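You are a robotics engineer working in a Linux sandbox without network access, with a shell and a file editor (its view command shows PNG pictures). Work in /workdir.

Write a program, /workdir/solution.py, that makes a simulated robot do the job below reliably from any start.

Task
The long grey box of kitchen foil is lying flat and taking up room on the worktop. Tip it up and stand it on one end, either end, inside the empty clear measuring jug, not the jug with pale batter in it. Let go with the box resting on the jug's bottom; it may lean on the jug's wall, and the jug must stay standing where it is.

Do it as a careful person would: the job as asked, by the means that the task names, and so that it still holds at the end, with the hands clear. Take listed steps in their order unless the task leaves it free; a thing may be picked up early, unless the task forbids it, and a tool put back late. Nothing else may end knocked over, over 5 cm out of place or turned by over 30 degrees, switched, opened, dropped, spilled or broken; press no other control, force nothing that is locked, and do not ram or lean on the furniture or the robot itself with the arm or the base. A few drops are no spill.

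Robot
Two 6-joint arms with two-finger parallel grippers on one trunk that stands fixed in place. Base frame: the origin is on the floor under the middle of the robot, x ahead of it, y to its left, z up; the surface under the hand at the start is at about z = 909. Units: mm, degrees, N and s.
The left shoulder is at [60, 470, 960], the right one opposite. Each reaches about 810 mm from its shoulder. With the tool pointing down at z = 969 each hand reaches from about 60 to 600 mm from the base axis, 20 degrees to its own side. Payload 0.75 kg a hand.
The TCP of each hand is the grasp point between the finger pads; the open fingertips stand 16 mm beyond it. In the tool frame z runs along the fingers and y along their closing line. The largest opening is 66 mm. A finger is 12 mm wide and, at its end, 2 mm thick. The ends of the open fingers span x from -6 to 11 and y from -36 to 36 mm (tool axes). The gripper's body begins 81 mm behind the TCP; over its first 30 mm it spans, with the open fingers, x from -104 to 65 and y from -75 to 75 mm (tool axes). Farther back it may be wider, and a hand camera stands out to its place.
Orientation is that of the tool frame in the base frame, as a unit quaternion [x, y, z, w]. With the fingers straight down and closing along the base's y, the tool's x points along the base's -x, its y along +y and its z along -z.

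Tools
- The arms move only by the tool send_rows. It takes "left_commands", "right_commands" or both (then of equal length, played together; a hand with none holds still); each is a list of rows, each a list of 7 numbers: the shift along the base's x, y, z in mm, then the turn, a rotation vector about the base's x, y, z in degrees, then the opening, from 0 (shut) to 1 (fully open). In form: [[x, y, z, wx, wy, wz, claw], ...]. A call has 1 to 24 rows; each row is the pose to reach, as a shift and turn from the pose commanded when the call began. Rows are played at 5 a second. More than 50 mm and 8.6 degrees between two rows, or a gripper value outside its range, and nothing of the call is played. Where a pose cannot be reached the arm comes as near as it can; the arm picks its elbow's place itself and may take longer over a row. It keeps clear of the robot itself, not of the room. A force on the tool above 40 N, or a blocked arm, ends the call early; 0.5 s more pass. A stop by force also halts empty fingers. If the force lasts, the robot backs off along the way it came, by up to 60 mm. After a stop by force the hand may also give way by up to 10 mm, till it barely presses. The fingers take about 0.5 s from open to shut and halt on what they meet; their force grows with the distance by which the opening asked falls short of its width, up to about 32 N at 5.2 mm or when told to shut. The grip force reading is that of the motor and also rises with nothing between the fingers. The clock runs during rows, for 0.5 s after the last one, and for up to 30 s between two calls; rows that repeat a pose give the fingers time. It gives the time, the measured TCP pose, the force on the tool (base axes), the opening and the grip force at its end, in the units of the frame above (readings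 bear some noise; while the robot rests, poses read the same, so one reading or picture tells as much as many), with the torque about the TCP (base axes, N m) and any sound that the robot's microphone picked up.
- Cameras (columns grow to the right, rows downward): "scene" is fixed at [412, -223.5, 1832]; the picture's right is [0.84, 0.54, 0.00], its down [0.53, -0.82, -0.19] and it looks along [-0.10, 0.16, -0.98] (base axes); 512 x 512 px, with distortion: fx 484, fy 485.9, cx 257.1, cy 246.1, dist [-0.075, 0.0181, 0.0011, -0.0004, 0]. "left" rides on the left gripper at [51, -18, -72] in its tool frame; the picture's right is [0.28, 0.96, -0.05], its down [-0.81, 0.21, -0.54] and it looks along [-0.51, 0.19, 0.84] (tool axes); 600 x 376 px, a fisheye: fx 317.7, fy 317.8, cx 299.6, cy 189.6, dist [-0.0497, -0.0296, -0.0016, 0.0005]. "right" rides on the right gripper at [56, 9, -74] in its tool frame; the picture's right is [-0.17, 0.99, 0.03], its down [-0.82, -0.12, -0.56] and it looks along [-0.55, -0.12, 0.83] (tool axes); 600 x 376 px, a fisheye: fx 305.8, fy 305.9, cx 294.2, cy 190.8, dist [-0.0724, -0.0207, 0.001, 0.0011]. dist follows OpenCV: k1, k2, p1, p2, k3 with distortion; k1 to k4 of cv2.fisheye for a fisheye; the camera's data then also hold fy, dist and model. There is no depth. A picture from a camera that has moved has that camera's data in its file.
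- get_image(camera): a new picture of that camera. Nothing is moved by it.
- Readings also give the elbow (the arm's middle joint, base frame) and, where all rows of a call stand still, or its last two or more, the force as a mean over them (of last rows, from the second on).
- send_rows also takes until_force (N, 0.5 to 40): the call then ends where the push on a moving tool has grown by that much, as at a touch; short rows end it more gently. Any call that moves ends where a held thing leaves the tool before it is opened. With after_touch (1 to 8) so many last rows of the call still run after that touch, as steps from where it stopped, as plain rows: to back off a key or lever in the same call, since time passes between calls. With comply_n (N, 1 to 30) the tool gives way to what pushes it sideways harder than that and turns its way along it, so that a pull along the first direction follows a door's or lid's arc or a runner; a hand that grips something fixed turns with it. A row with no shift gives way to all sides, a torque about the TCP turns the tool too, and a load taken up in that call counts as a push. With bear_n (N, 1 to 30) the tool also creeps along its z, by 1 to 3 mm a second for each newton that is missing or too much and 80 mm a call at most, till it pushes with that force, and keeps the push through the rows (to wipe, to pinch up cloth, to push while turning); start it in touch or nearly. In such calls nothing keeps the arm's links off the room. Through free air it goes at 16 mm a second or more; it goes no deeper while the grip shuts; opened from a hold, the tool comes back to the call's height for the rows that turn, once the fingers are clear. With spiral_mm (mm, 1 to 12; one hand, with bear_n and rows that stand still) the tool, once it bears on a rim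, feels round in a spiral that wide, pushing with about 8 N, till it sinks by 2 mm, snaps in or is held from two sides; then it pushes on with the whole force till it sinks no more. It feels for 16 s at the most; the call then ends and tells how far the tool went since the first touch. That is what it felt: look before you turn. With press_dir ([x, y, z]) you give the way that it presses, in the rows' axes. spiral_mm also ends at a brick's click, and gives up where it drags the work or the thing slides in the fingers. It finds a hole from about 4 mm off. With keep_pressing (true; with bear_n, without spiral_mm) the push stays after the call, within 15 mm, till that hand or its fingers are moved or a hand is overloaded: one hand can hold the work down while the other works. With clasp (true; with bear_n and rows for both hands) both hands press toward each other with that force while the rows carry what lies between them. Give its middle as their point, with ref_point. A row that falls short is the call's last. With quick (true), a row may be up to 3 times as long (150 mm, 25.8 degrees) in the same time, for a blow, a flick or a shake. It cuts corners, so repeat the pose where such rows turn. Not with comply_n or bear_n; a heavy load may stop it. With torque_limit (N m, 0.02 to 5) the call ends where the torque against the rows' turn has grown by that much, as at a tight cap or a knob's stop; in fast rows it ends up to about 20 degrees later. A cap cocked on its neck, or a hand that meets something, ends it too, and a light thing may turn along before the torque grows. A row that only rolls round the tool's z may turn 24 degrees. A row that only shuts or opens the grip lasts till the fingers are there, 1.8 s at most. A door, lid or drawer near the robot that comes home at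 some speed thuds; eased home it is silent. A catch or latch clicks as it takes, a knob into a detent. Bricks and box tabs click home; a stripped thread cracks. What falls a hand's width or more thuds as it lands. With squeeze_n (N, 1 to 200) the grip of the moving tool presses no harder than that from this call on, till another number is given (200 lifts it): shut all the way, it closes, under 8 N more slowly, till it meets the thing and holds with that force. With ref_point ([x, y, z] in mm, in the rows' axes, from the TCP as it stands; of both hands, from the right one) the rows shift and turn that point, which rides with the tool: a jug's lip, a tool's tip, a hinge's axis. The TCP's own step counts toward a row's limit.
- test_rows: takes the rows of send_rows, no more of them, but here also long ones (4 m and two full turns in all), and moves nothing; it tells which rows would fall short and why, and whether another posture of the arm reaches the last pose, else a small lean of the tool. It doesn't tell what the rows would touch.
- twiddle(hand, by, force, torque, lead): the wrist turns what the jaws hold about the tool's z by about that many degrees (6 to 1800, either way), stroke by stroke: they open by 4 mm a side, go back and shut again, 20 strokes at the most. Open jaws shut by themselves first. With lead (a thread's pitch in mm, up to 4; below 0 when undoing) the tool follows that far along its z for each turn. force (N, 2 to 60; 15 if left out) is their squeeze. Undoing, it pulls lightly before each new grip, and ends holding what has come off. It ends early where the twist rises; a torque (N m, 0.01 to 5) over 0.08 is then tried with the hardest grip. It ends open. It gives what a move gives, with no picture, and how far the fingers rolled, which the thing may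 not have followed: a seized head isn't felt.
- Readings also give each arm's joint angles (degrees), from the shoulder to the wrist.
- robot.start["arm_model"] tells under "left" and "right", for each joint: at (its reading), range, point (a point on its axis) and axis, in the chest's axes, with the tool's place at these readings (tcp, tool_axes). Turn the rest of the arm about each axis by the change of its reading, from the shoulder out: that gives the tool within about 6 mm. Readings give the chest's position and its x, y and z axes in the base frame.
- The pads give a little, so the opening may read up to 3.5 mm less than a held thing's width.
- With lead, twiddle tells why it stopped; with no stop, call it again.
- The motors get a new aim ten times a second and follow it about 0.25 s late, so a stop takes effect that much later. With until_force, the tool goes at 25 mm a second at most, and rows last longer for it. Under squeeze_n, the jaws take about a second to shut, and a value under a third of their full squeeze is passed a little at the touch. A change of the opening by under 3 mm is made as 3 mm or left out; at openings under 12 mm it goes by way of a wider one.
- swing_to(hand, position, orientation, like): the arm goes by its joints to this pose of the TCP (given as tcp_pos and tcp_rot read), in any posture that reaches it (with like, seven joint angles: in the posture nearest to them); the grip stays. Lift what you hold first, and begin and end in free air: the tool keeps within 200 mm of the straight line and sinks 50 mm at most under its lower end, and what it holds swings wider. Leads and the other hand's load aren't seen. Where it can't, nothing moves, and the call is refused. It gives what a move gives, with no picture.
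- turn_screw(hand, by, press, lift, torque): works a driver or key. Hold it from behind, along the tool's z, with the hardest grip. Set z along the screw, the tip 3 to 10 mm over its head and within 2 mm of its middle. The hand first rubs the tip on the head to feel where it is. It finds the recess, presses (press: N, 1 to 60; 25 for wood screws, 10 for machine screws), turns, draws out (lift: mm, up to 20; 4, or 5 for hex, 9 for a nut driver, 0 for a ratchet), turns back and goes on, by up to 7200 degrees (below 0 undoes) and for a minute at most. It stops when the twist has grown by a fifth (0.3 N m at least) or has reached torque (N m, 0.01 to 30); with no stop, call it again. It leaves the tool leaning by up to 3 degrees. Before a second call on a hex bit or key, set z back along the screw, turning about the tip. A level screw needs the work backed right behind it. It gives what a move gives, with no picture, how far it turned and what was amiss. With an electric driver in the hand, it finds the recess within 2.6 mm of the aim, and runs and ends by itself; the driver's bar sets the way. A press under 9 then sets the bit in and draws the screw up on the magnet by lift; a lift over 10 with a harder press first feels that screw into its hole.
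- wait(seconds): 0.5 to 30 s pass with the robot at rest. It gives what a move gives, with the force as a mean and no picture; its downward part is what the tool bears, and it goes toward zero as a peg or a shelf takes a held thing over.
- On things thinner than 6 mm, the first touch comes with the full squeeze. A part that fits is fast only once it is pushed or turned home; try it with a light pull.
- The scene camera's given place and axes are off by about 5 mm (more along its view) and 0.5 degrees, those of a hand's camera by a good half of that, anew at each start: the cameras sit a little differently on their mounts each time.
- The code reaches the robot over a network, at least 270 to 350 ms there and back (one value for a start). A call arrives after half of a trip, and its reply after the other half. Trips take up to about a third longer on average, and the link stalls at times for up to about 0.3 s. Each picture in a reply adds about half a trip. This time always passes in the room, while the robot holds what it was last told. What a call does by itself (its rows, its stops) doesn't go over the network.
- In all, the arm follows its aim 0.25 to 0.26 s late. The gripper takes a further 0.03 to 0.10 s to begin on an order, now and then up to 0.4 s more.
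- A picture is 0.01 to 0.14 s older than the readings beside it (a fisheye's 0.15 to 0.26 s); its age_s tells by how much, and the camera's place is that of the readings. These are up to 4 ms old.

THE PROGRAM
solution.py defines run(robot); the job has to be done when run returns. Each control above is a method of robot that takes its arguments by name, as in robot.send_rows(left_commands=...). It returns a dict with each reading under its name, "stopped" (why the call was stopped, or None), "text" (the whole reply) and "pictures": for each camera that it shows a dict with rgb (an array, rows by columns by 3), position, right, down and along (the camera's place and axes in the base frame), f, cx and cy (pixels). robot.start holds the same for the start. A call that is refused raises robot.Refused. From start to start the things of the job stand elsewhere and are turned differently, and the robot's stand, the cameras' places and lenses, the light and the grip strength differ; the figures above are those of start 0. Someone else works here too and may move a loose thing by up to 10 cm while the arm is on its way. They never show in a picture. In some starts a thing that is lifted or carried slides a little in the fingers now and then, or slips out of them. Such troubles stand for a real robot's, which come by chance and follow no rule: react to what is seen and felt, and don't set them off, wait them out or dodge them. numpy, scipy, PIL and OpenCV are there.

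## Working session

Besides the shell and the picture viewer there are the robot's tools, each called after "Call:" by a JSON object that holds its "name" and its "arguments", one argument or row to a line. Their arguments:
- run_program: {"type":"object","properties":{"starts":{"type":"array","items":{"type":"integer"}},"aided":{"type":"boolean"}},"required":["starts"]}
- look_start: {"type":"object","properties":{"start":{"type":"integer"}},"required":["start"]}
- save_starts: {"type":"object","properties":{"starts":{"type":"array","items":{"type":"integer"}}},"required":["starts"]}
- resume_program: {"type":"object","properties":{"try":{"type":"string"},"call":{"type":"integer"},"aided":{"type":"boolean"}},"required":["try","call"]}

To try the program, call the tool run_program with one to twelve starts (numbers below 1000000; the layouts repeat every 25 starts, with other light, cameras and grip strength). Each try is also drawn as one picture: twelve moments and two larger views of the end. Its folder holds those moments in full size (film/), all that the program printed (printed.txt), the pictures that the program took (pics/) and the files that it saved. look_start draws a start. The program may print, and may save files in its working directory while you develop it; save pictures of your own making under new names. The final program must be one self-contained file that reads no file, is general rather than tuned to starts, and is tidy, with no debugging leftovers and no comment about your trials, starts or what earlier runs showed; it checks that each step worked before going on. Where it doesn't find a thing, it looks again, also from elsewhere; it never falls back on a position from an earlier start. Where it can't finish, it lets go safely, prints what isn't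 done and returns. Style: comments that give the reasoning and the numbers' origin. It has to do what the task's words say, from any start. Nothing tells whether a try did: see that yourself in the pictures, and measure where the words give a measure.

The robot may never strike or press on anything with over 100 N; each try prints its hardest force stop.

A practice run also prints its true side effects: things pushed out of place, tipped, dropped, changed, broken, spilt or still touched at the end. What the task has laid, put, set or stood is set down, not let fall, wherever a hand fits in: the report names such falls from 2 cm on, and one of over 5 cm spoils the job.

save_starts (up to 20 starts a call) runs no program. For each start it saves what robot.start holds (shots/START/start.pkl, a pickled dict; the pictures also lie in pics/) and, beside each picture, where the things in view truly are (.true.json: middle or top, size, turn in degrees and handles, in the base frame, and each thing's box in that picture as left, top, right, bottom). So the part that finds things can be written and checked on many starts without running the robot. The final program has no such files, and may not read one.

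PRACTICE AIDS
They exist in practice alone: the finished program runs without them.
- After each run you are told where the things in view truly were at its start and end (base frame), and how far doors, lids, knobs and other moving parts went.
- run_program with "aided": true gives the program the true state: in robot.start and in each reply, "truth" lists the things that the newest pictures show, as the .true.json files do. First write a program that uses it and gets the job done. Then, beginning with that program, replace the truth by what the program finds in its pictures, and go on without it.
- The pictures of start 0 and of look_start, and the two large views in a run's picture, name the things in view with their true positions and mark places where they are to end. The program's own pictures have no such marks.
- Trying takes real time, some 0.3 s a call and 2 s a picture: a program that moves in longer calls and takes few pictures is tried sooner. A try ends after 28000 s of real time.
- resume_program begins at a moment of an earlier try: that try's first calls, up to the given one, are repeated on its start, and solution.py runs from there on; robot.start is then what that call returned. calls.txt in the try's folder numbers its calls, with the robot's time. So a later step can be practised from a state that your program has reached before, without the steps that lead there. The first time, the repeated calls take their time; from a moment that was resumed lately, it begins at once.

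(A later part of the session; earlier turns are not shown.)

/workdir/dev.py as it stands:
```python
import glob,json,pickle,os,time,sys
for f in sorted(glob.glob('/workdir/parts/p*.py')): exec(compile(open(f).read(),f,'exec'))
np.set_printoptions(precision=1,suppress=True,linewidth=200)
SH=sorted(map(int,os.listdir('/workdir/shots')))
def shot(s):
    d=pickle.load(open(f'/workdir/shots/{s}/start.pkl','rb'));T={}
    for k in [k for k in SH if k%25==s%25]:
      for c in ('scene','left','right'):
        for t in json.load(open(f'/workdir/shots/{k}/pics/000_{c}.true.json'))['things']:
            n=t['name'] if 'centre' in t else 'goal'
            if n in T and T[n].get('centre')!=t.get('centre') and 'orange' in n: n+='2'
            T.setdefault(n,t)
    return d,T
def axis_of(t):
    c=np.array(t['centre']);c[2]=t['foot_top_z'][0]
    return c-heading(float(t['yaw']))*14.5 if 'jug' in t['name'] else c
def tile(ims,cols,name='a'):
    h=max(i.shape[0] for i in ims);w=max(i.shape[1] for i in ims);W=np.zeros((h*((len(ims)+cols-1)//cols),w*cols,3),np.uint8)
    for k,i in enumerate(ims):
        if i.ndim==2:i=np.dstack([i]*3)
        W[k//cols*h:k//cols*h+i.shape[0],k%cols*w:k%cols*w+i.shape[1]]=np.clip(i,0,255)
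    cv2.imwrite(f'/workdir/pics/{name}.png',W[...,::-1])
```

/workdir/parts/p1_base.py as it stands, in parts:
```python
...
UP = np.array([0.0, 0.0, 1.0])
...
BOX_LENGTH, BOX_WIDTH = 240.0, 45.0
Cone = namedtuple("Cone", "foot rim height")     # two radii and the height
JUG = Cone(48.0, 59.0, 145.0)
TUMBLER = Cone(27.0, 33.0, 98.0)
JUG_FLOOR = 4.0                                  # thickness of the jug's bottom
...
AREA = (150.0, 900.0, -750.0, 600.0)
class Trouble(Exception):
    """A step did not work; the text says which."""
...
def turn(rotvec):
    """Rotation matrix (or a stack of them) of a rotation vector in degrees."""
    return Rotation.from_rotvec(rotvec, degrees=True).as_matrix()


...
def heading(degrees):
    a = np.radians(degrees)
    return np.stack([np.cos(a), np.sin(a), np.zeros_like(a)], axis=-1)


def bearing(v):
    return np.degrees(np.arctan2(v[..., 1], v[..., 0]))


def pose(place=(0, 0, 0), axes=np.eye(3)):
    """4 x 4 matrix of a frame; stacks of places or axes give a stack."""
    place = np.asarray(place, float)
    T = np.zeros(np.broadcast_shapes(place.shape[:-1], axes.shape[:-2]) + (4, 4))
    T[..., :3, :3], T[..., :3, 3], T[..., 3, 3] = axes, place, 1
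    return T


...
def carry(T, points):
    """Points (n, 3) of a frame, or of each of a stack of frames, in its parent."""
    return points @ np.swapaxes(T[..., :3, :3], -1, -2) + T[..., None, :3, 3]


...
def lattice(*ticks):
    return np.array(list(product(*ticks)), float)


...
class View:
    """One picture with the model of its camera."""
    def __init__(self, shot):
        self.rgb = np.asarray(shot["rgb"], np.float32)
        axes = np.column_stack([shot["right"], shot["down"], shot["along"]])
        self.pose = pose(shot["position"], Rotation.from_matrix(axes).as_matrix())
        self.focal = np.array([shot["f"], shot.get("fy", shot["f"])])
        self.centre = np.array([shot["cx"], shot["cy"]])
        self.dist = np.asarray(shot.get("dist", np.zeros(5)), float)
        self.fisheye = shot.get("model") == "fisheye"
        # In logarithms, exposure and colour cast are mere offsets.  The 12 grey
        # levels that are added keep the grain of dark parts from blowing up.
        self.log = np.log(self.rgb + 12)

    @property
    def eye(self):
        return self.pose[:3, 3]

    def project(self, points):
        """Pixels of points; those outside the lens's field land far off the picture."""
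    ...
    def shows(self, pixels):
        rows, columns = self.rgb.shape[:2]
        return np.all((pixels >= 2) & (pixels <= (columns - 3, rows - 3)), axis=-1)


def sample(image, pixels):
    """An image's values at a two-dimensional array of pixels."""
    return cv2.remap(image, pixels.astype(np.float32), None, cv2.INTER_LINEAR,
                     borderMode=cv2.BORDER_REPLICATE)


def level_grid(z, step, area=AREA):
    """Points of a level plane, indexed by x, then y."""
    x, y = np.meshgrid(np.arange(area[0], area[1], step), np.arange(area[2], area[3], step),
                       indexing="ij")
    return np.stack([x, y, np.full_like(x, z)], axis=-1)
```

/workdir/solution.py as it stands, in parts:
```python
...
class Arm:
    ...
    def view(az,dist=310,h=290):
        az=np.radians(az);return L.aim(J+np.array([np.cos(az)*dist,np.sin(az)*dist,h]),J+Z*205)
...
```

View /workdir/pics/a.png

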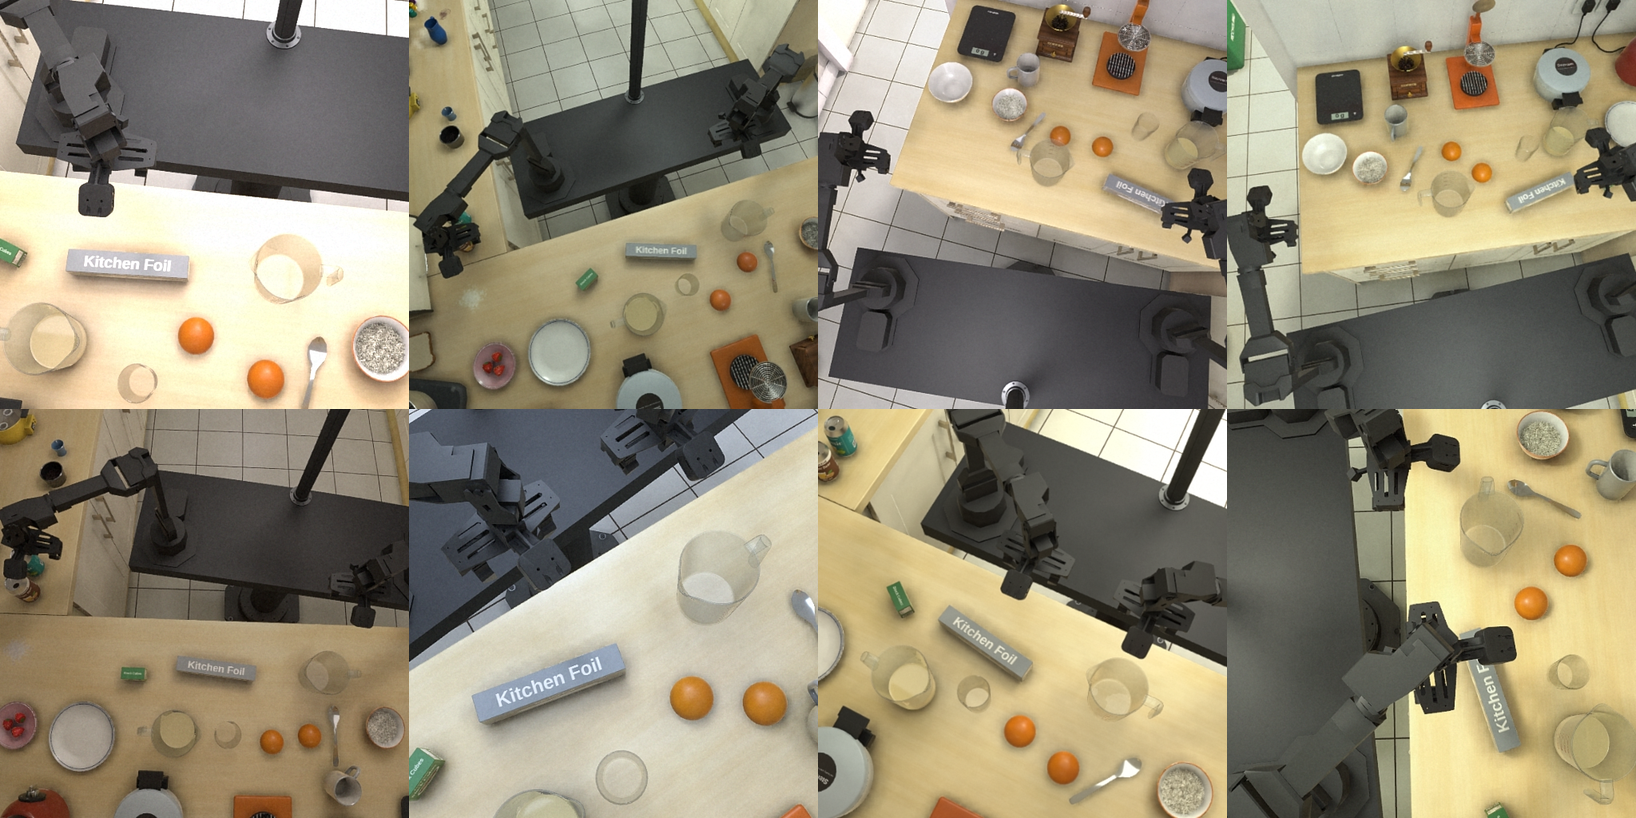

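View /workdir/pics/b.png

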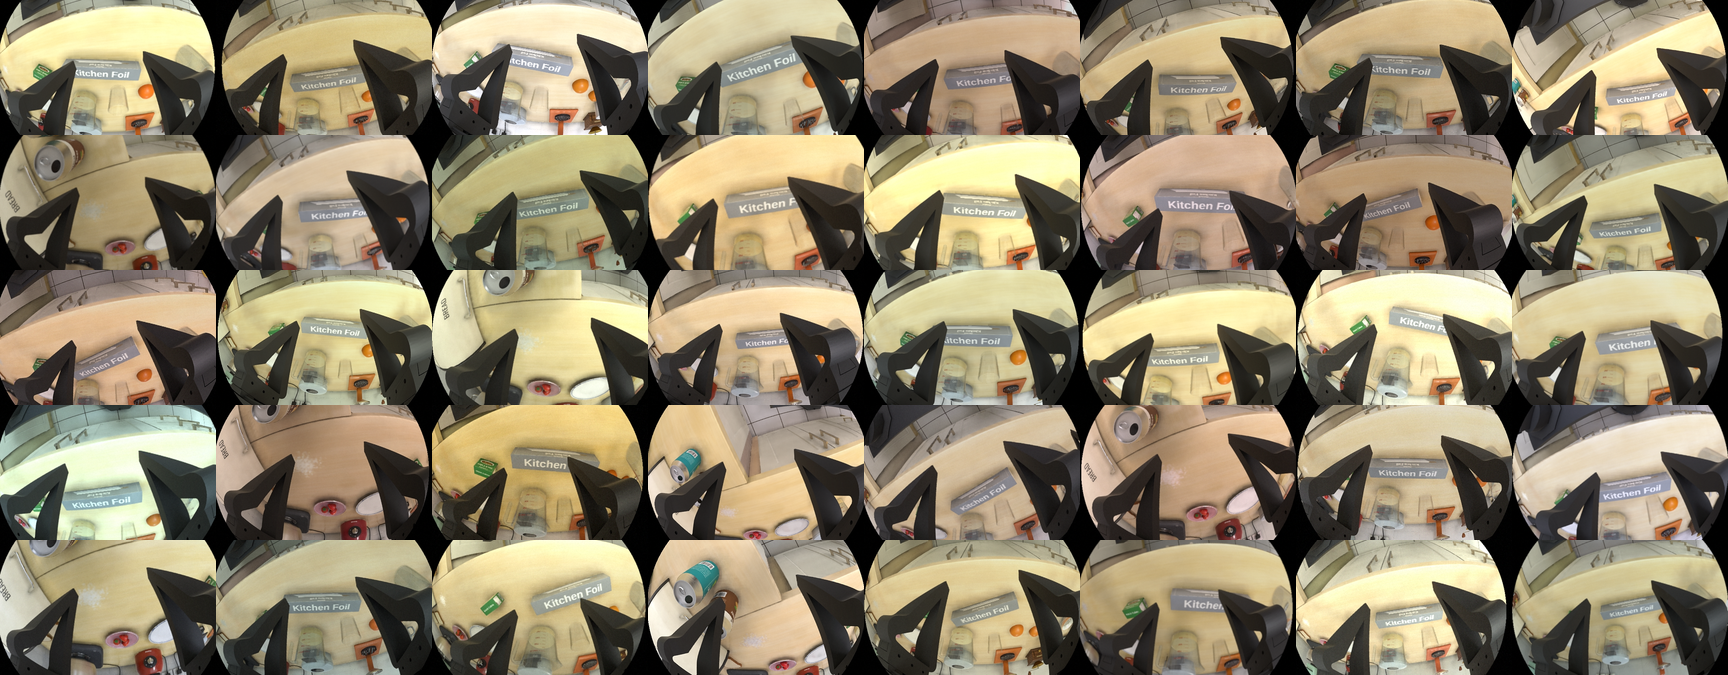

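```bash
cd /workdir; python3 - <<'E'
p='parts/p1_base.py';s=open(p).read()
s=s.replace("JUG = Cone(48.0, 59.0, 145.0)\nTUMBLER = Cone(27.0, 33.0, 98.0)","JUG = Cone(48.5, 59.0, 144.0)\nTUMBLER = Cone(26.0, 34.0, 98.0)\nBATTER = Cone(47.0, 49.5, 40.0)")
s=s.replace('''        self.log = np.log(self.rgb + 12)
''','''        self.log = np.log(self.rgb + 12)
        self.light = self.log.mean(axis=2)
        self.blue = self.log[..., 2] - self.log[..., 0]
        self.green = self.log[..., 1] - (self.log[..., 0] + self.log[..., 2]) / 2
''')
open(p,'w').write(s)
E
cat > parts/p2_scene.py <<'E'

def slopes(light, blue, blur):
    """Slopes of brightness and of hue along an image's two indices, as (.., 2) each."""
    def along(order):
        # Hue is grainier than brightness, so it is smoothed more.
        return np.dstack([ndimage.gaussian_filter(light, blur, order=order),
                          ndimage.gaussian_filter(blue, blur + 0.5, order=order)])
    return along((1, 0)), along((0, 1))


def edge_field(first, second, floor):
    """Direction of the edges as cosine and sine of twice their normal's angle.

    Edges well above the floor all count as one, so a faint clear jug weighs as
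    much as the bold things near it.
    """
    a, b, c = (first * first).sum(2), (second * second).sum(2), (first * second).sum(2)
    return (np.dstack([a - b, 2 * c]) / (a + b + floor ** 2)[..., None]).astype(np.float32)


def grain(first, second, where):
    """Twice the usual slope, which is that of grain; never less than a grey level gives."""
    return max(2 * np.sqrt(np.median((first ** 2 + second ** 2).sum(2)[where])), 0.005)


# ---------------------------------------------------------------- reading the worktop

Vessel = namedtuple("Vessel", "foot cone match emptiness")


class Survey:
    """What a picture from above shows of the worktop at height z."""

    def __init__(self, view, z, area=AREA):
        self.view, self.z, self.area = view, z, area
        light, blue, green = (cv2.GaussianBlur(c, (0, 0), 1.2)
                              for c in (view.light, view.blue, view.green))
        glare = cv2.GaussianBlur(view.rgb[..., :2].max(axis=2), (0, 0), 1.2) > 246

        # Wood is the yellowest large thing in view: its colour is taken from
        # the yellower half of what is neither dark nor burnt out.
        pixels = view.project(level_grid(z, 8, area))
        colours = sample(np.dstack([light, blue, green, glare]), pixels)[view.shows(pixels)]
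        if len(colours) < 100:
            raise Trouble("the picture does not show that part of the worktop")
        colours = colours[colours[:, 0] > np.percentile(colours[:, 0], 85) - 0.6]
        if (colours[:, 3] == 0).sum() > 100:
            colours = colours[colours[:, 3] == 0]
        wood = np.median(colours[colours[:, 1] <= np.median(colours[:, 1])], axis=0)
        self.light, self.blue, self.green = light - wood[0], blue - wood[1], green - wood[2]

        # Neutral grey is 0.35 bluer than this wood, clear plastic on it up to 0.2;
        # shadows darken it by up to 0.6, the robot is darker still.
        self.dark = self.light < -0.8
        self.wood = glare | ((self.blue < 0.24) & (self.blue > -0.35)
                             & (np.abs(self.green) < 0.1) & ~self.dark)
        self.grey = (np.clip((self.blue - 0.12) / 0.18, 0, 1)
                     * (~glare & ~self.dark & (np.abs(self.green) < 0.15))).astype(np.float32)

    def flat(self, image, height, step):
        """An image as it maps onto a level plane; also the plane's points and which are seen."""
        points = level_grid(self.z + height, step, self.area)
        pixels = self.view.project(points)
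        return sample(image.astype(np.float32), pixels), points, self.view.shows(pixels)

    def worktop(self, step):
        """Mask of the worktop on the grid of that step: the largest stretch of wood, made convex."""
        wood, _, seen = self.flat(self.wood & (self.blue < 0.17), 0, step)
        wood = ndimage.binary_opening((wood > 0.5) & seen, iterations=max(1, int(12 / step)))
        labels, count = ndimage.label(wood)
        mask = np.zeros(wood.shape, np.uint8)
        if count:
            largest = labels == 1 + np.argmax(np.bincount(labels.ravel())[1:])
            cv2.fillConvexPoly(mask, cv2.convexHull(cv2.findNonZero(largest.astype(np.uint8))), 1)
        return mask > 0

    def lying_box(self):
        """Pose of the best grey bar of the box's size, and its contrast (0 to 1).

        The box's frame has its origin in the middle and x along the length.
        """
        step = 4.0
        grey, points, seen = self.flat(self.grey, BOX_WIDTH, step)
        grey *= seen
        on_top = ndimage.binary_dilation(self.worktop(step), iterations=4)
        x, y = np.meshgrid(*[np.arange(-38, 39) * step] * 2, indexing="ij")
        best = (-1, None, None)
        for yaw in np.arange(0, 180, 4.0):
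            c, s, _ = heading(yaw)
            outside = np.maximum(np.abs(x * c + y * s) - BOX_LENGTH / 2,
                                 np.abs(y * c - x * s) - BOX_WIDTH / 2)
            face, border = np.clip(0.5 - outside / step, 0, 1), (outside > 2) & (outside < 28)
            kernel = (face / face.sum() - border / border.sum()).astype(np.float32)
            match = cv2.filter2D(grey, -1, kernel, borderType=cv2.BORDER_CONSTANT) * on_top
            if match.max() > best[0]:
                best = (match.max(), points[np.unravel_index(match.argmax(), match.shape)], yaw)
        contrast, top, yaw = best
        return pose(top - UP * BOX_WIDTH / 2, turn(UP * yaw)), contrast

    def ring_match(self, radius, height, step):
        """For each place: how well the edges follow a level circle about it (at most 1)."""
        image, _, seen = self.flat(np.dstack([self.view.light, self.view.blue]), height, step)
        first, second = slopes(image[..., 0], image[..., 1], 0.8)
        seen &= self.flat(self.dark, height, step)[0] < 0.5
        field = edge_field(first, second, grain(first, second, seen)) * seen[..., None]
        half = int(radius / step) + 4
        x, y = np.meshgrid(*[np.arange(-half, half + 1) * step] * 2, indexing="ij")
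        ring = np.exp(-0.5 * ((np.hypot(x, y) - radius) / 1.5) ** 2)
        ring /= ring.sum()
        angle = 2 * np.arctan2(y, x)

        def summed(values, kernel):
            return cv2.filter2D(values.astype(np.float32), -1, kernel, borderType=cv2.BORDER_CONSTANT)
        match = (summed(field[..., 0], ring * np.cos(angle))
                 + summed(field[..., 1], ring * np.sin(angle)))
        # A ring cut by the picture's edge is judged by its visible part, with some doubt.
        return match / np.sqrt(np.maximum(summed(seen, ring), 0.4))

    def vessels(self):
        """The clear vessels: rim and foot circles on one axis, with wood showing through."""
        step = 2.0
        wood, points, seen = self.flat(self.wood, 30, step)
        through = (ndimage.uniform_filter(wood * seen, 22)
                   / np.maximum(ndimage.uniform_filter(seen * 1.0, 22), 0.05))
        possible = (through > 0.7) & self.worktop(step)
        rim, foot = self.ring_match(JUG.rim, JUG.height, step), self.ring_match(JUG.foot, 0, step)
        batter = self.ring_match(BATTER.rim, BATTER.height, step)
        tumbler = (self.ring_match(TUMBLER.rim, TUMBLER.height, step)
                   + self.ring_match(TUMBLER.foot, 5, step)) / 2
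        matches = np.stack([(rim + np.maximum(foot, batter)) / 2, tumbler - 0.06]) * possible
        found = []
        while matches.max() > 0.2 and len(found) < 5:
            kind, i, j = np.unravel_index(matches.argmax(), matches.shape)
            cone, place = (JUG, TUMBLER)[kind], np.array([*points[i, j, :2], self.z])
            emptiness = foot[i, j] - batter[i, j] + 4 * self.floor_tint(place)
            found.append(Vessel(place, cone, matches[kind, i, j], emptiness))
            gap = np.linalg.norm(points[..., :2] - place[:2], axis=-1) - cone.rim
            matches[0][gap < JUG.foot], matches[1][gap < TUMBLER.rim + 20] = 0, 0
        return found

    def floor_tint(self, foot):
        """Hue of a vessel's inside against the wood round it: clear +0.05, batter -0.04."""
        def hue(radii):
            rings = heading(np.arange(0, 360, 10.0)) * np.array(radii)[:, None, None]
            pixels = self.view.project(foot + UP * 20 + rings)
            values = sample(self.blue / 2 - self.green, pixels)[self.view.shows(pixels)]
            return np.median(values) if len(values) else 0.0
        return hue([10, 20, 30]) - hue([85, 95, 105])

E
cat > t4.py <<'E'
from dev import *
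for s in SH:
    d,T=shot(s);t0=time.time();S=Survey(View(d['pictures']['scene']),910.)
    B,c=S.lying_box();V=S.vessels();b=T['kitchen foil box'];o=''
    for v in V:
        n=min(('measuring jug','batter jug','tumbler'),key=lambda n:np.linalg.norm(axis_of(T[n])-v.foot));e=np.linalg.norm((axis_of(T[n])-v.foot)[:2])
        o+=f" | {n[0] if e<30 else '??'}{'J' if v.cone is JUG else 'T'} {e:.0f} {v.match:.2f}"+(f" {v.emptiness:+.2f}" if v.cone is JUG else '')
    print(s,f"{np.linalg.norm((B[:3,3]-b['centre'])[:2]):.0f} {bearing(B[:3,0])-b['yaw']:.0f} {c:.2f}",o)
print(time.time()-t0)
E
python3 t4.py
```

```text
0 5 0 0.96  | mJ 6 0.67 +0.89 | tT 4 0.64 | bJ 6 0.62 -0.43 | ??J 189 0.33 -0.29 | ??J 366 0.25 -0.09
1 7 -1 0.94  | mJ 8 0.69 +0.38 | bJ 12 0.52 -0.29 | tT 13 0.40 | ??J 166 0.30 +0.49 | ??J 183 0.24 +0.08
2 16 1 0.94  | bJ 15 0.69 -0.69 | mJ 19 0.58 +0.87 | tT 13 0.51 | ??J 221 0.36 +0.01 | ??J 493 0.33 +0.16
3 7 2 0.82  | mJ 6 0.81 +0.74 | bJ 6 0.60 -0.22 | ??J 214 0.49 +0.05 | ??T 182 0.28
4 17 1 0.94  | mJ 14 0.77 +0.79 | tT 15 0.60 | bJ 19 0.26 -0.18 | ??J 203 0.21 -0.40
5 11 -1 0.96  | mJ 9 0.67 +0.84 | bJ 12 0.60 -0.32 | tT 10 0.58 | ??J 229 0.30 -0.24 | ??J 393 0.22 +0.15
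6 4 -1 0.95  | mJ 4 0.58 +0.73 | tT 4 0.58 | bJ 6 0.40 -0.00 | ??J 224 0.29 -0.25 | ??T 239 0.25
7 4 1 0.96  | mJ 2 0.80 +0.67 | tT 5 0.59 | bJ 4 0.45 -0.40 | ??T 165 0.27
8 9 2 0.91  | bJ 8 0.86 -0.31 | tT 10 0.71 | mJ 9 0.63 +0.80 | ??J 218 0.38 -0.52 | ??J 193 0.30 -0.39
9 9 2 0.92  | mJ 7 0.63 +0.60 | bJ 15 0.53 -0.56 | tT 10 0.53 | ??J 301 0.31 +0.16 | ??T 259 0.24
10 11 0 0.94  | bJ 7 0.75 -0.45 | tT 8 0.57 | mJ 12 0.56 +0.60 | ??T 129 0.37 | ??J 256 0.34 +0.22
11 4 -1 0.66  | mJ 2 0.66 +0.82 | tT 4 0.65 | bJ 7 0.60 -0.62 | ??J 238 0.33 +0.00 | ??J 191 0.22 -0.12
12 5 -1 0.93  | mJ 4 0.79 +0.70 | tT 5 0.71 | bJ 7 0.46 -0.34 | ??T 125 0.23 | ??T 178 0.22
13 12 1 0.90  | tT 12 0.77 | mJ 11 0.72 +0.75 | bJ 10 0.47 +0.13 | ??T 145 0.24 | ??T 209 0.21
14 7 -1 0.95  | mJ 3 0.81 +0.50 | tT 6 0.60 | bJ 6 0.56 -0.23 | ??J 262 0.52 +0.28 | ??T 313 0.30
15 11 1 0.93  | mJ 6 0.70 +0.42 | bJ 14 0.49 -0.39 | tT 9 0.29 | ??J 137 0.25 +0.41 | ??J 113 0.22 +0.18
16 11 2 0.94  | mJ 12 0.83 +0.77 | bJ 9 0.60 -0.57 | tT 11 0.49
17 1 -1 0.92  | mJ 3 0.66 +0.77 | tT 8 0.32 | ??T 35 0.29 | ??J 210 0.23 -0.31
18 2 -1 0.94  | bJ 2 0.79 -0.53 | mJ 2 0.70 +0.88 | tT 0 0.58 | ??J 256 0.42 -0.46 | ??T 244 0.31
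19 6 1 0.94  | mJ 10 0.81 +0.57 | bJ 4 0.65 -0.61 | tT 8 0.61 | ??J 211 0.46 +0.26 | ??J 358 0.22 -0.24
25 1 0 0.94  | mJ 4 0.73 +0.54 | tT 1 0.72 | bJ 1 0.60 -0.06 | ??J 239 0.54 +0.23 | ??J 238 0.25 -0.23
26 9 -1 0.87  | mJ 10 0.79 +0.63 | tT 12 0.73 | bJ 13 0.57 -0.63 | ??J 194 0.21 -0.46
27 12 1 0.92  | bJ 12 0.73 -0.26 | tT 12 0.64 | mJ 12 0.58 +0.72 | ??J 275 0.34 +0.21 | ??T 201 0.25
28 9 2 0.93  | mJ 9 0.75 +0.89 | ??T 125 0.62 | tT 7 0.32 | ??J 195 0.28 -0.33 | bT 19 0.25
29 7 1 0.94  | mJ 5 0.69 +0.85 | tT 6 0.69 | bJ 7 0.61 -0.66 | ??T 205 0.31 | ??J 205 0.29 -0.29
30 5 -1 0.93  | tT 5 0.71 | bJ 6 0.70 -0.55 | mJ 6 0.51 +0.54 | ??T 354 0.34 | ??J 210 0.30 +0.25
31 4 -1 0.66  | mJ 4 0.64 +0.92 | tT 7 0.58 | bJ 7 0.53 -0.02 | ??J 205 0.31 -0.13 | ??T 244 0.25
32 10 1 0.93  | bJ 12 0.66 -0.59 | tT 11 0.62 | mJ 13 0.56 +0.85 | ??T 313 0.34 | ??J 230 0.27 -0.31
33 10 2 0.93  | mJ 12 0.71 +0.94 | tT 9 0.70 | bJ 8 0.54 -0.34 | ??J 193 0.37 -0.29 | ??J 307 0.26 +0.14
34 6 2 0.94  | bJ 11 0.64 -0.60 | tT 9 0.60 | mJ 7 0.54 +0.80 | ??J 433 0.21 +0.40 | ??J 377 0.21 -0.23
35 12 0 0.94  | mJ 7 0.69 +0.55 | bJ 13 0.54 -0.30 | tT 12 0.51 | ??J 217 0.45 +0.28 | ??J 176 0.32 +0.40
36 9 -1 0.90  | bJ 9 0.72 -0.18 | mJ 11 0.66 +0.78 | tT 10 0.66 | ??J 203 0.39 -0.54 | ??T 210 0.31
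37 1 -1 0.93  | bJ 2 0.77 -0.17 | tT 3 0.74 | mJ 4 0.65 +0.89 | ??T 184 0.31 | ??J 252 0.31 -0.34
38 1 1 0.95  | mJ 1 0.82 +0.52 | tT 1 0.67 | bJ 6 0.56 -0.70
39 8 -1 0.93  | mJ 14 0.57 +0.63 | ??J 252 0.36 -0.24 | bJ 10 0.33 -0.39 | ??J 426 0.26 -0.15 | ??J 321 0.26 -0.27
40 3 1 0.94  | mJ 5 0.61 +0.83 | bJ 3 0.58 -0.53 | tT 4 0.56 | ??J 205 0.33 -0.28
41 2 2 0.93  | mJ 3 0.82 +0.63 | tT 3 0.69 | bJ 2 0.65 -0.57 | ??J 201 0.49 +0.24 | ??T 192 0.28
42 5 -1 0.77  | mJ 5 0.65 +0.62 | bJ 7 0.39 -0.41 | ??J 198 0.35 -0.21 | tT 7 0.30 | ??J 384 0.29 -0.30
43 13 -1 0.96  | mJ 13 0.68 +0.72 | bJ 13 0.60 -0.69 | tT 14 0.57 | ??J 268 0.38 -0.50 | ??T 242 0.28
44 10 1 0.89  | mJ 6 0.75 +0.67 | tT 16 0.45 | ??J 189 0.27 -0.28 | ??T 44 0.24 | ??T 291 0.23
50 5 0 0.96  | mJ 2 0.69 +0.72 | bJ 5 0.51 -0.34 | tT 4 0.32 | ??J 532 0.25 -0.29 | ??T 145 0.22
51 7 -1 0.94  | mJ 6 0.64 +0.56 | bJ 5 0.47 -0.27 | tT 4 0.31 | ??J 299 0.25 -0.15 | ??J 188 0.24 +0.20
52 8 1 0.91  | mJ 10 0.63 +0.82 | tT 10 0.48 | bT 23 0.34 | ??T 187 0.23 | ??J 255 0.20 -0.22
53 6 2 0.88  | bJ 9 0.65 -0.48 | tT 9 0.64 | ??T 144 0.54 | ??T 171 0.26 | ??J 173 0.21 -0.37
54 13 1 0.92  | bJ 11 0.73 -0.60 | tT 10 0.68 | mJ 11 0.66 +0.51 | ??J 208 0.44 -0.25 | ??T 339 0.41
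55 14 -1 0.96  | mJ 14 0.75 +0.61 | tT 13 0.70 | bJ 12 0.59 -0.58 | ??J 273 0.51 +0.28 | ??J 216 0.27 -0.09
56 3 -1 0.95  | mJ 6 0.77 +0.59 | ??T 143 0.70 | bJ 6 0.59 -0.61 | tT 4 0.56 | ??T 165 0.30
57 8 1 0.92  | bJ 7 0.79 -0.45 | mJ 10 0.69 +0.81 | tT 9 0.56 | ??J 220 0.34 -0.30 | ??T 304 0.32
58 10 2 0.93  | mJ 11 0.83 +0.70 | tT 12 0.73 | bJ 15 0.71 -0.45 | ??J 201 0.43 -0.30 | ??T 285 0.29
59 1 2 0.93  | mJ 2 0.84 +0.64 | bJ 3 0.71 -0.67 | tT 1 0.70 | ??J 405 0.26 -0.12 | ??J 381 0.23 -0.04
60 11 0 0.97  | mJ 7 0.83 +0.54 | bJ 7 0.56 -0.40 | tT 8 0.54 | ??J 155 0.28 +0.41 | ??J 118 0.21 -0.06
61 14 -1 0.93  | mJ 9 0.68 +0.81 | tT 9 0.67 | bJ 13 0.59 -0.42 | ??J 247 0.34 +0.26 | ??J 353 0.32 +0.09
62 3 -1 0.95  | mJ 6 0.82 +0.64 | tT 4 0.64 | bJ 1 0.59 -0.39
63 3 1 0.92  | tT 3 0.61 | bJ 4 0.58 -0.55 | mJ 4 0.44 +0.43 | ??T 190 0.34 | ??J 175 0.32 +0.20
64 13 -1 0.76  | bJ 14 0.51 -0.21 | tT 15 0.50 | mJ 21 0.47 +0.55 | ??J 210 0.39 +0.36 | ??T 215 0.26
65 23 1 0.92  | bJ 24 0.66 -0.45 | mJ 22 0.54 +0.75 | tT 21 0.33 | ??J 208 0.30 -0.18 | ??T 321 0.27
66 6 2 0.93  | mJ 5 0.82 +0.57 | tT 7 0.69 | bJ 6 0.58 -0.56 | ??J 221 0.57 +0.32 | ??T 249 0.41
67 6 -1 0.93  | mJ 7 0.69 +0.88 | tT 8 0.62 | bJ 17 0.33 -0.49 | ??J 186 0.25 -0.27 | ??J 217 0.23 -0.33
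68 4 -1 0.94  | bJ 3 0.73 -0.48 | tT 0 0.73 | mJ 0 0.71 +0.65 | ??J 254 0.43 -0.27 | ??J 413 0.29 -0.90
69 6 1 0.92  | mJ 3 0.76 +0.68 | tT 4 0.73 | bJ 6 0.71 -0.51 | ??J 190 0.31 -0.36 | ??J 415 0.25 -0.28
0.616147518157959
```

```bash
cd /workdir; python3 - <<'E'
p='parts/p2_scene.py';s=open(p).read()
s=s.replace('''        self.dark = self.light < -0.8
        self.wood = glare | ((self.blue < 0.24) & (self.blue > -0.35)
                             & (np.abs(self.green) < 0.1) & ~self.dark)
''','''        self.dark = self.light < -0.8
        tinted = (self.blue < -0.35) | (np.abs(self.green) > 0.1)
        self.wood = (glare | (self.blue < 0.24)) & ~tinted & ~self.dark
        self.bare = self.wood & (glare | (self.blue < 0.17))
''')
s=s.replace("self.flat(self.wood & (self.blue < 0.17), 0, step)","self.flat(self.bare, 0, step)")
s=s.replace('''        wood, points, seen = self.flat(self.wood, 30, step)
''','''        bold = cv2.GaussianBlur(ndimage.gaussian_gradient_magnitude(self.light, 0.8), (0, 0), 1.5)
        wood, points, seen = self.flat(self.wood & (bold < 0.03), 30, step)
''')
s=s.replace('''        tumbler = (self.ring_match(TUMBLER.rim, TUMBLER.height, step)
                   + self.ring_match(TUMBLER.foot, 5, step)) / 2
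        matches = np.stack([(rim + np.maximum(foot, batter)) / 2, tumbler - 0.06]) * possible
''','''        rings = np.array([[rim, np.maximum(foot, batter)],
                          [self.ring_match(TUMBLER.rim, TUMBLER.height, step),
                           self.ring_match(TUMBLER.foot, 5, step)]])
        # One good circle alone may be a plate or a bowl, so the weaker one counts more.
        matches = (0.7 * rings.min(axis=1) + 0.3 * rings.max(axis=1)) * possible
        matches[1] -= 0.04                       # small circles match more often by chance
''')
s+='''    def heights(self, step, box=None):
        """How high things may stand at each place of the grid, the foil box left out.

        One picture tells no heights, so they go by kind: vessels have their own,
        small things (fruit, spoon, stock cubes) get 55 mm, larger ones 130 mm,
        and what lies outside the picture is taken to be as high as a jug.
        """
        things = ~self.wood
        if box is not None:
            # The box's shadow and its glossy sides are left out with it.
            corners = self.view.project(carry(box, box_corners(margin=9)))
            hull = cv2.convexHull(np.round(corners).astype(np.int32))
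            things = cv2.fillConvexPoly(things.astype(np.uint8), hull, 0)
        things, points, seen = self.flat(things, 25, step)
        worktop = self.worktop(step)
        things = (things > 0.5) & seen & ndimage.binary_erosion(worktop | ~seen, iterations=4)
        labels, _ = ndimage.label(ndimage.binary_opening(things))
        across = step * np.sqrt(np.bincount(labels.ravel()))
        heights = np.where(across < 95, 55.0, 130.0)[labels] * (labels > 0)
        heights[~seen] = JUG.height
        for vessel in self.vessels():
            inside = np.linalg.norm(points[..., :2] - vessel.foot[:2], axis=-1) < vessel.cone.rim + 3
            heights[inside] = np.maximum(heights[inside], vessel.cone.height + 6)
        return heights


def box_corners(margin=0.0):
    return lattice(*[(-1, 1)] * 3) * (np.array([BOX_LENGTH, BOX_WIDTH, BOX_WIDTH]) / 2 + margin)

'''
open(p,'w').write(s)
E
cat > t4.py <<'E'
from dev import *
R={};ims=[]
for s in SH:
    d,T=shot(s);t0=time.time();S=Survey(View(d['pictures']['scene']),910.)
    B,c=S.lying_box();V=S.vessels();b=T['kitchen foil box'];got={}
    for v in V:
        n=min(('measuring jug','batter jug','tumbler'),key=lambda n:np.linalg.norm(axis_of(T[n])-v.foot));e=np.linalg.norm((axis_of(T[n])-v.foot)[:2])
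        k=(n[0] if e<30 else '?')+('J' if v.cone is JUG else 'T');got[k]=1
        R.setdefault(k,[]).append((round(float(v.match),2),round(float(v.emptiness),2),s))
    for n,k in (('measuring jug','mJ'),('batter jug','bJ'),('tumbler','tT')):
        if k not in got:print(s,'missed',n,S.view.shows(S.view.project(axis_of(T[n])+UP*60+heading(np.arange(0,360,10.))*40)).mean().round(2))
    if s in(53,30,42,39,65,52,4,13,17,56,2,1,15,60,63,44,25,28):
        im,_,seen=S.flat(S.view.rgb,25,5);im=im*seen[...,None];h=S.heights(5,B);o=im.copy();o[...,2]=np.where(h>0,255,o[...,2]);o[...,1]=np.where(h>0,255-h*1.6,o[...,1]);ims+=[im,o]
for k in R:print(k,len(R[k]),sorted(R[k],reverse=k[0]=='?')[:8],min(r[1] for r in R[k]),max(r[1] for r in R[k]))
tile(ims,6)
E
python3 t4.py
```

```text
3 missed tumbler 0.42
17 missed batter jug 0.19
25 missed tumbler 1.0
28 missed batter jug 0.31
30 missed tumbler 1.0
39 missed batter jug 1.0
39 missed tumbler 1.0
44 missed batter jug 0.0
52 missed batter jug 0.28
tT 56 [(0.29, -0.27, 51), (0.3, -0.1, 36), (0.3, 0.02, 15), (0.31, -0.14, 42), (0.32, -0.04, 17), (0.33, -0.08, 28), (0.33, -0.07, 50), (0.34, 0.27, 65)] -0.27 0.36
mJ 60 [(0.43, 0.36, 63), (0.45, 0.5, 64), (0.5, 0.46, 30), (0.53, 0.58, 39), (0.53, 0.8, 32), (0.53, 0.8, 34), (0.54, 0.51, 10), (0.54, 0.75, 65)] 0.36 0.92
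bJ 55 [(0.25, -0.18, 4), (0.31, -0.51, 67), (0.34, -0.41, 42), (0.37, -0.35, 6), (0.42, -0.2, 51), (0.43, -0.4, 7), (0.45, -0.34, 50), (0.46, -0.38, 15)] -0.7 0.13
?J 54 [(0.51, 0.37, 66), (0.45, 0.36, 25), (0.44, 0.24, 41), (0.43, 0.44, 14), (0.43, 0.28, 19), (0.42, 0.24, 35), (0.35, 0.36, 64), (0.31, 0.19, 2)] -0.94 0.5
?T 19 [(0.3, 0.13, 11), (0.29, 0.58, 10), (0.29, 0.03, 17), (0.29, -0.02, 57), (0.29, -0.08, 54), (0.28, 0.39, 18), (0.27, 0.27, 32), (0.27, 0.11, 43)] -0.16 0.58
tJ 1 [(0.32, 0.15, 25)] 0.15 0.15
bT 2 [(0.27, -0.37, 28), (0.33, -0.35, 52)] -0.37 -0.35
```

View /workdir/pics/a.png

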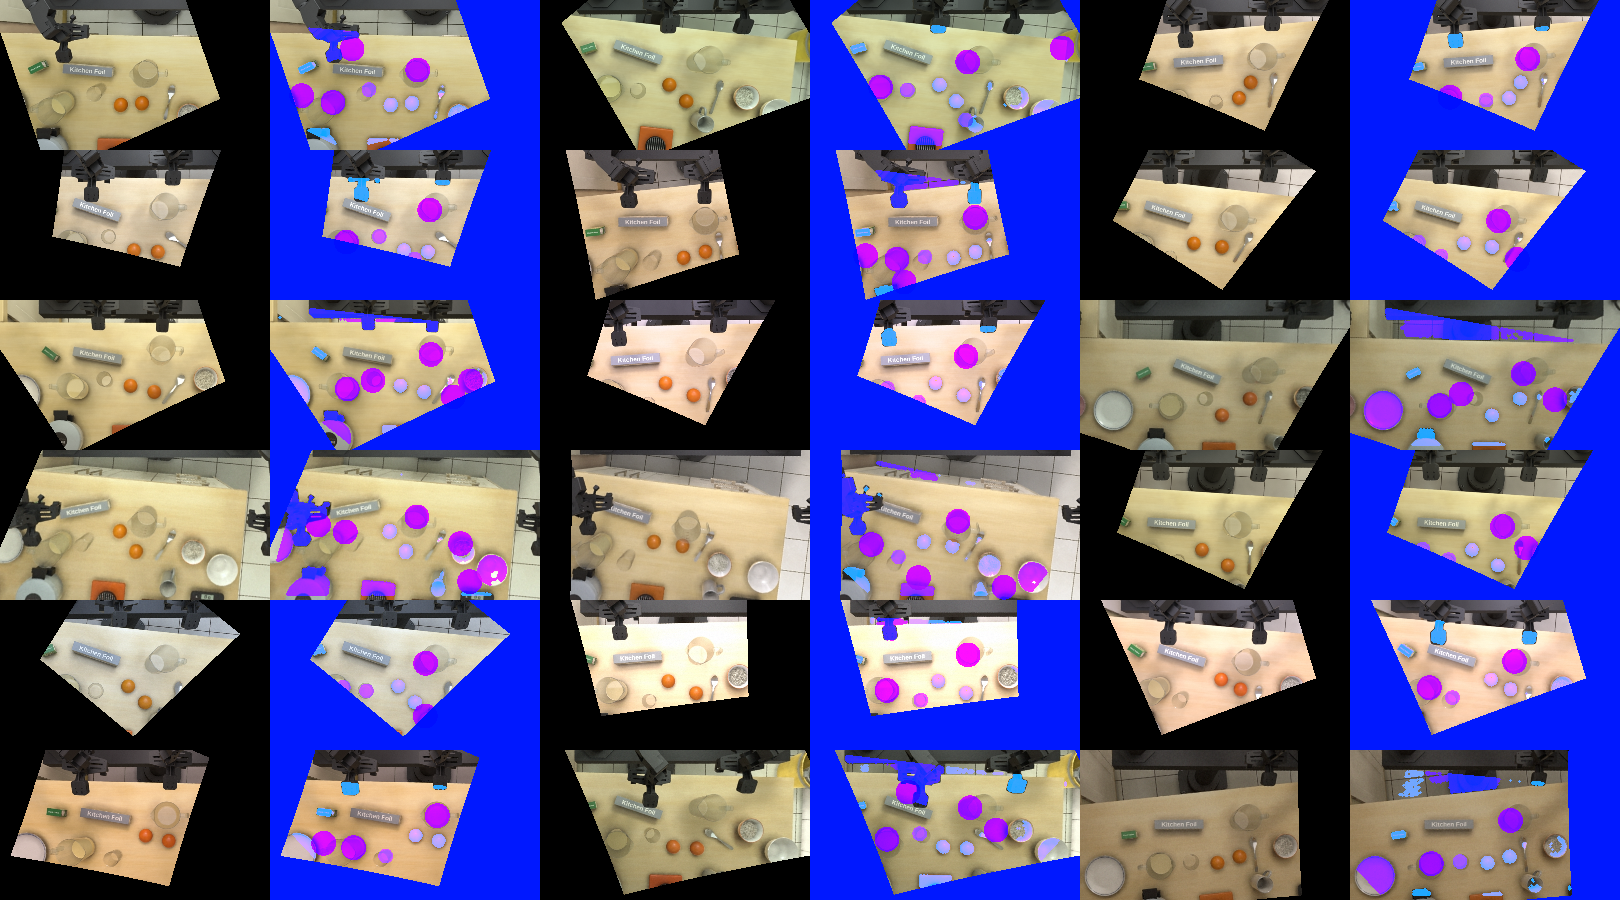

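```bash
cd /workdir; python3 - <<'E'
import re
p='parts/p2_scene.py';s=open(p).read()
a=s.index('    def worktop(self');b=s.index('    def lying_box')
s=s[:a]+'''    def front_edge(self):
        """The worktop's edge toward the robot, as (inward normal, distance from the origin).

        It is the line with the most wood just beyond it and the least just before it.
        """
        wood, points, seen = self.flat(self.bare * np.clip(1 + 2 * self.light, 0, 1), 0, 5.0)
        best = (-1, None)
        for normal in heading(np.arange(-20, 20.1, 1.0)):
            band = np.clip(points[seen] @ normal / 5, 0, 199).astype(int)
            share = np.bincount(band, wood[seen], 200) / (np.bincount(band, minlength=200) + 5)
            for k in range(40, 100):
                rise = share[k:k + 6].mean() - share[k - 6:k].mean()
                best = max(best, (rise, (normal, 5.0 * k)), key=lambda pair: pair[0])
        return best[1]

    def inset(self, points):
        """How far points lie inside the worktop's front edge."""
        return points @ self.front[0] - self.front[1]

'''+s[b:]
s=s.replace("def __init__(self, view, z, area=AREA):","def __init__(self, view, z, area=AREA, front=None):")
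s=s.replace('''(np.abs(self.green) < 0.15))).astype(np.float32)
''','''(np.abs(self.green) < 0.15))).astype(np.float32)
        self.front = front or self.front_edge()
''')
s=s.replace("on_top = ndimage.binary_dilation(self.worktop(step), iterations=4)","on_top = self.inset(points) > 0")
s=s.replace("seen &= self.flat(self.dark, height, step)[0] < 0.5\n        field = edge_field(first, second, grain(first, second, seen)) * seen[..., None]",
"""clear = self.flat(ndimage.binary_erosion(self.wood, iterations=3, border_value=1), height, step)[0]
        field = edge_field(first, second, grain(first, second, seen & (clear > 0.5)))
        field *= (seen * clear)[..., None]       # the outlines of opaque things don't count""")
s=s.replace('''        bold = cv2.GaussianBlur(ndimage.gaussian_gradient_magnitude(self.light, 0.8), (0, 0), 1.5)
        wood, points, seen = self.flat(self.wood & (bold < 0.03), 30, step)
''','''        wood, points, seen = self.flat(self.wood, 30, step)
''')
s=s.replace("(through > 0.7) & self.worktop(step)","(through > 0.7) & (self.inset(points) > 0)")
s=s.replace('''        worktop = self.worktop(step)
        things = (things > 0.5) & seen & ndimage.binary_erosion(worktop | ~seen, iterations=4)
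''','''        worktop = self.inset(points) > 20
        things = (things > 0.5) & seen & worktop
''').replace("heights[~seen] = JUG.height","heights[~seen & worktop] = JUG.height")
open(p,'w').write(s)
E
python3 t4.py
```

```text
39 missed batter jug 1.0
39 missed tumbler 1.0
44 missed batter jug 0.0
tT 59 [(0.3, -0.27, 51), (0.31, 0.03, 15), (0.32, -0.15, 42), (0.33, -0.04, 17), (0.34, -0.08, 50), (0.35, -0.05, 3), (0.35, 0.27, 65), (0.38, -0.1, 28)] -0.27 0.37
mJ 60 [(0.47, 0.38, 63), (0.48, 0.52, 64), (0.53, 0.48, 30), (0.55, 0.59, 39), (0.55, 0.81, 32), (0.55, 0.82, 34), (0.56, 0.52, 10), (0.56, 0.77, 65)] 0.38 0.93
bJ 58 [(0.3, -0.17, 4), (0.31, -0.41, 42), (0.36, -0.41, 28), (0.37, 0.03, 17), (0.4, -0.36, 6), (0.42, -0.35, 67), (0.43, -0.2, 51), (0.45, -0.4, 7)] -0.71 0.13
?J 49 [(0.48, 0.26, 25), (0.45, 0.39, 66), (0.45, 0.22, 53), (0.43, 0.07, 3), (0.42, 0.27, 41), (0.41, 0.33, 55), (0.4, 0.24, 35), (0.39, 0.37, 19)] -0.53 0.5
?T 11 [(0.29, -0.13, 29), (0.27, 0.1, 41), (0.27, -0.15, 44), (0.24, -0.04, 27), (0.24, -0.3, 25), (0.23, 0.11, 57), (0.22, 0.19, 54), (0.22, -0.11, 64)] -0.3 0.47
```

View /workdir/pics/a.png

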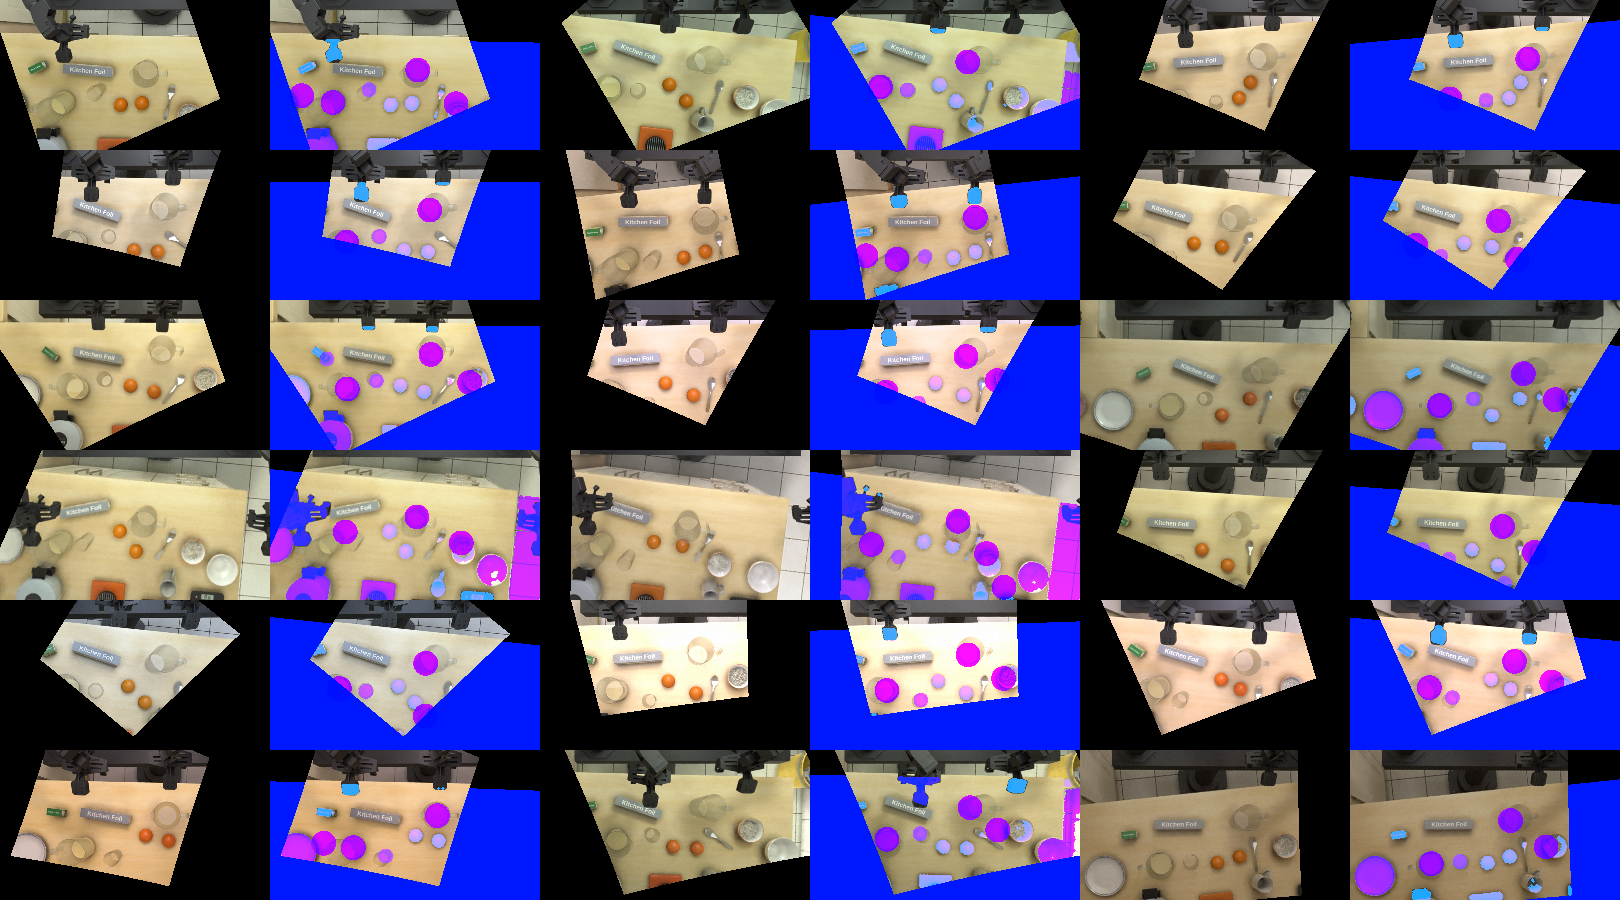

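```bash
cd /workdir; python3 - <<'E'
p='parts/p2_scene.py';s=open(p).read()
s=s.replace('''    def floor_tint(self''','''    def boldness(self, vessel):
        """Share of a vessel's outline that is filled with opaque things or bold edges."""
        rings = [vessel.foot + heading(np.arange(0, 360, 15.0)) * radius + UP * height
                 for radius, height in ((vessel.cone.foot, 0), vessel.cone[1:])]
        inside = silhouette(self.view, np.concatenate(rings))
        bold = ~self.wood | (ndimage.gaussian_gradient_magnitude(self.light, 0.5) > 0.05)
        return bold[inside].mean() if inside.any() else 1.0

    def floor_tint(self''')
s=s.replace('''            corners = self.view.project(carry(box, box_corners(margin=9)))
            hull = cv2.convexHull(np.round(corners).astype(np.int32))
            things = cv2.fillConvexPoly(things.astype(np.uint8), hull, 0)
''','''            things &= ~silhouette(self.view, carry(box, box_corners(margin=9)))
''')
a=s.index('def box_corners');bc=s[a:];s=s[:a-1]
s=s.replace('''# ---------------------------------------------------------------- reading the worktop
''',bc+'''
def silhouette(view, points):
    """Mask of the picture's part that a convex body with these points covers."""
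    pixels = view.project(points)
    pixels = np.round(pixels[pixels[:, 0] > -1e3]).astype(np.int32)
    mask = np.zeros(view.light.shape, np.uint8)
    if len(pixels):
        cv2.fillConvexPoly(mask, cv2.convexHull(pixels), 1)
    return mask > 0


# ---------------------------------------------------------------- reading the worktop
''')
open(p,'w').write(s)
E
cat > t5.py <<'E'
from dev import *
R={}
for s in SH:
    d,T=shot(s);S=Survey(View(d['pictures']['scene']),910.)
    for v in S.vessels():
        n=min(('measuring jug','batter jug','tumbler'),key=lambda n:np.linalg.norm(axis_of(T[n])-v.foot));e=np.linalg.norm((axis_of(T[n])-v.foot)[:2])
        k=(n[0] if e<30 else '?')+('J' if v.cone is JUG else 'T')
        if v.match>.3:R.setdefault(k,[]).append((round(float(S.boldness(v)),2),round(float(v.match),2),round(float(v.emptiness),2),s))
for k in R:print(k,len(R[k]),sorted(R[k],reverse=k[0]!='?')[:8])
E
python3 t5.py
```

```text
tT 59 [(0.2, 0.78, 0.1, 37), (0.18, 0.61, 0.31, 18), (0.17, 0.66, 0.02, 36), (0.15, 0.35, -0.05, 3), (0.14, 0.46, 0.02, 44), (0.13, 0.74, 0.3, 26), (0.13, 0.67, 0.04, 11), (0.13, 0.38, -0.1, 28)]
mJ 60 [(0.16, 0.82, 0.85, 16), (0.13, 0.81, 0.57, 66), (0.1, 0.84, 0.7, 58), (0.09, 0.81, 0.5, 14), (0.08, 0.65, 0.91, 37), (0.08, 0.65, 0.73, 0), (0.07, 0.82, 0.57, 19), (0.07, 0.55, 0.81, 32)]
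bJ 58 [(0.14, 0.78, -0.08, 37), (0.11, 0.79, -0.52, 18), (0.1, 0.79, -0.44, 57), (0.09, 0.84, -0.3, 8), (0.09, 0.72, -0.47, 68), (0.09, 0.66, -0.45, 65), (0.08, 0.65, -0.6, 34), (0.07, 0.71, -0.44, 58)]
?J 12 [(0.14, 0.39, 0.37, 19), (0.14, 0.43, 0.07, 3), (0.17, 0.32, -0.51, 8), (0.2, 0.4, 0.24, 35), (0.22, 0.34, -0.5, 36), (0.24, 0.42, 0.27, 41), (0.26, 0.48, 0.26, 25), (0.29, 0.45, 0.39, 66)]
```

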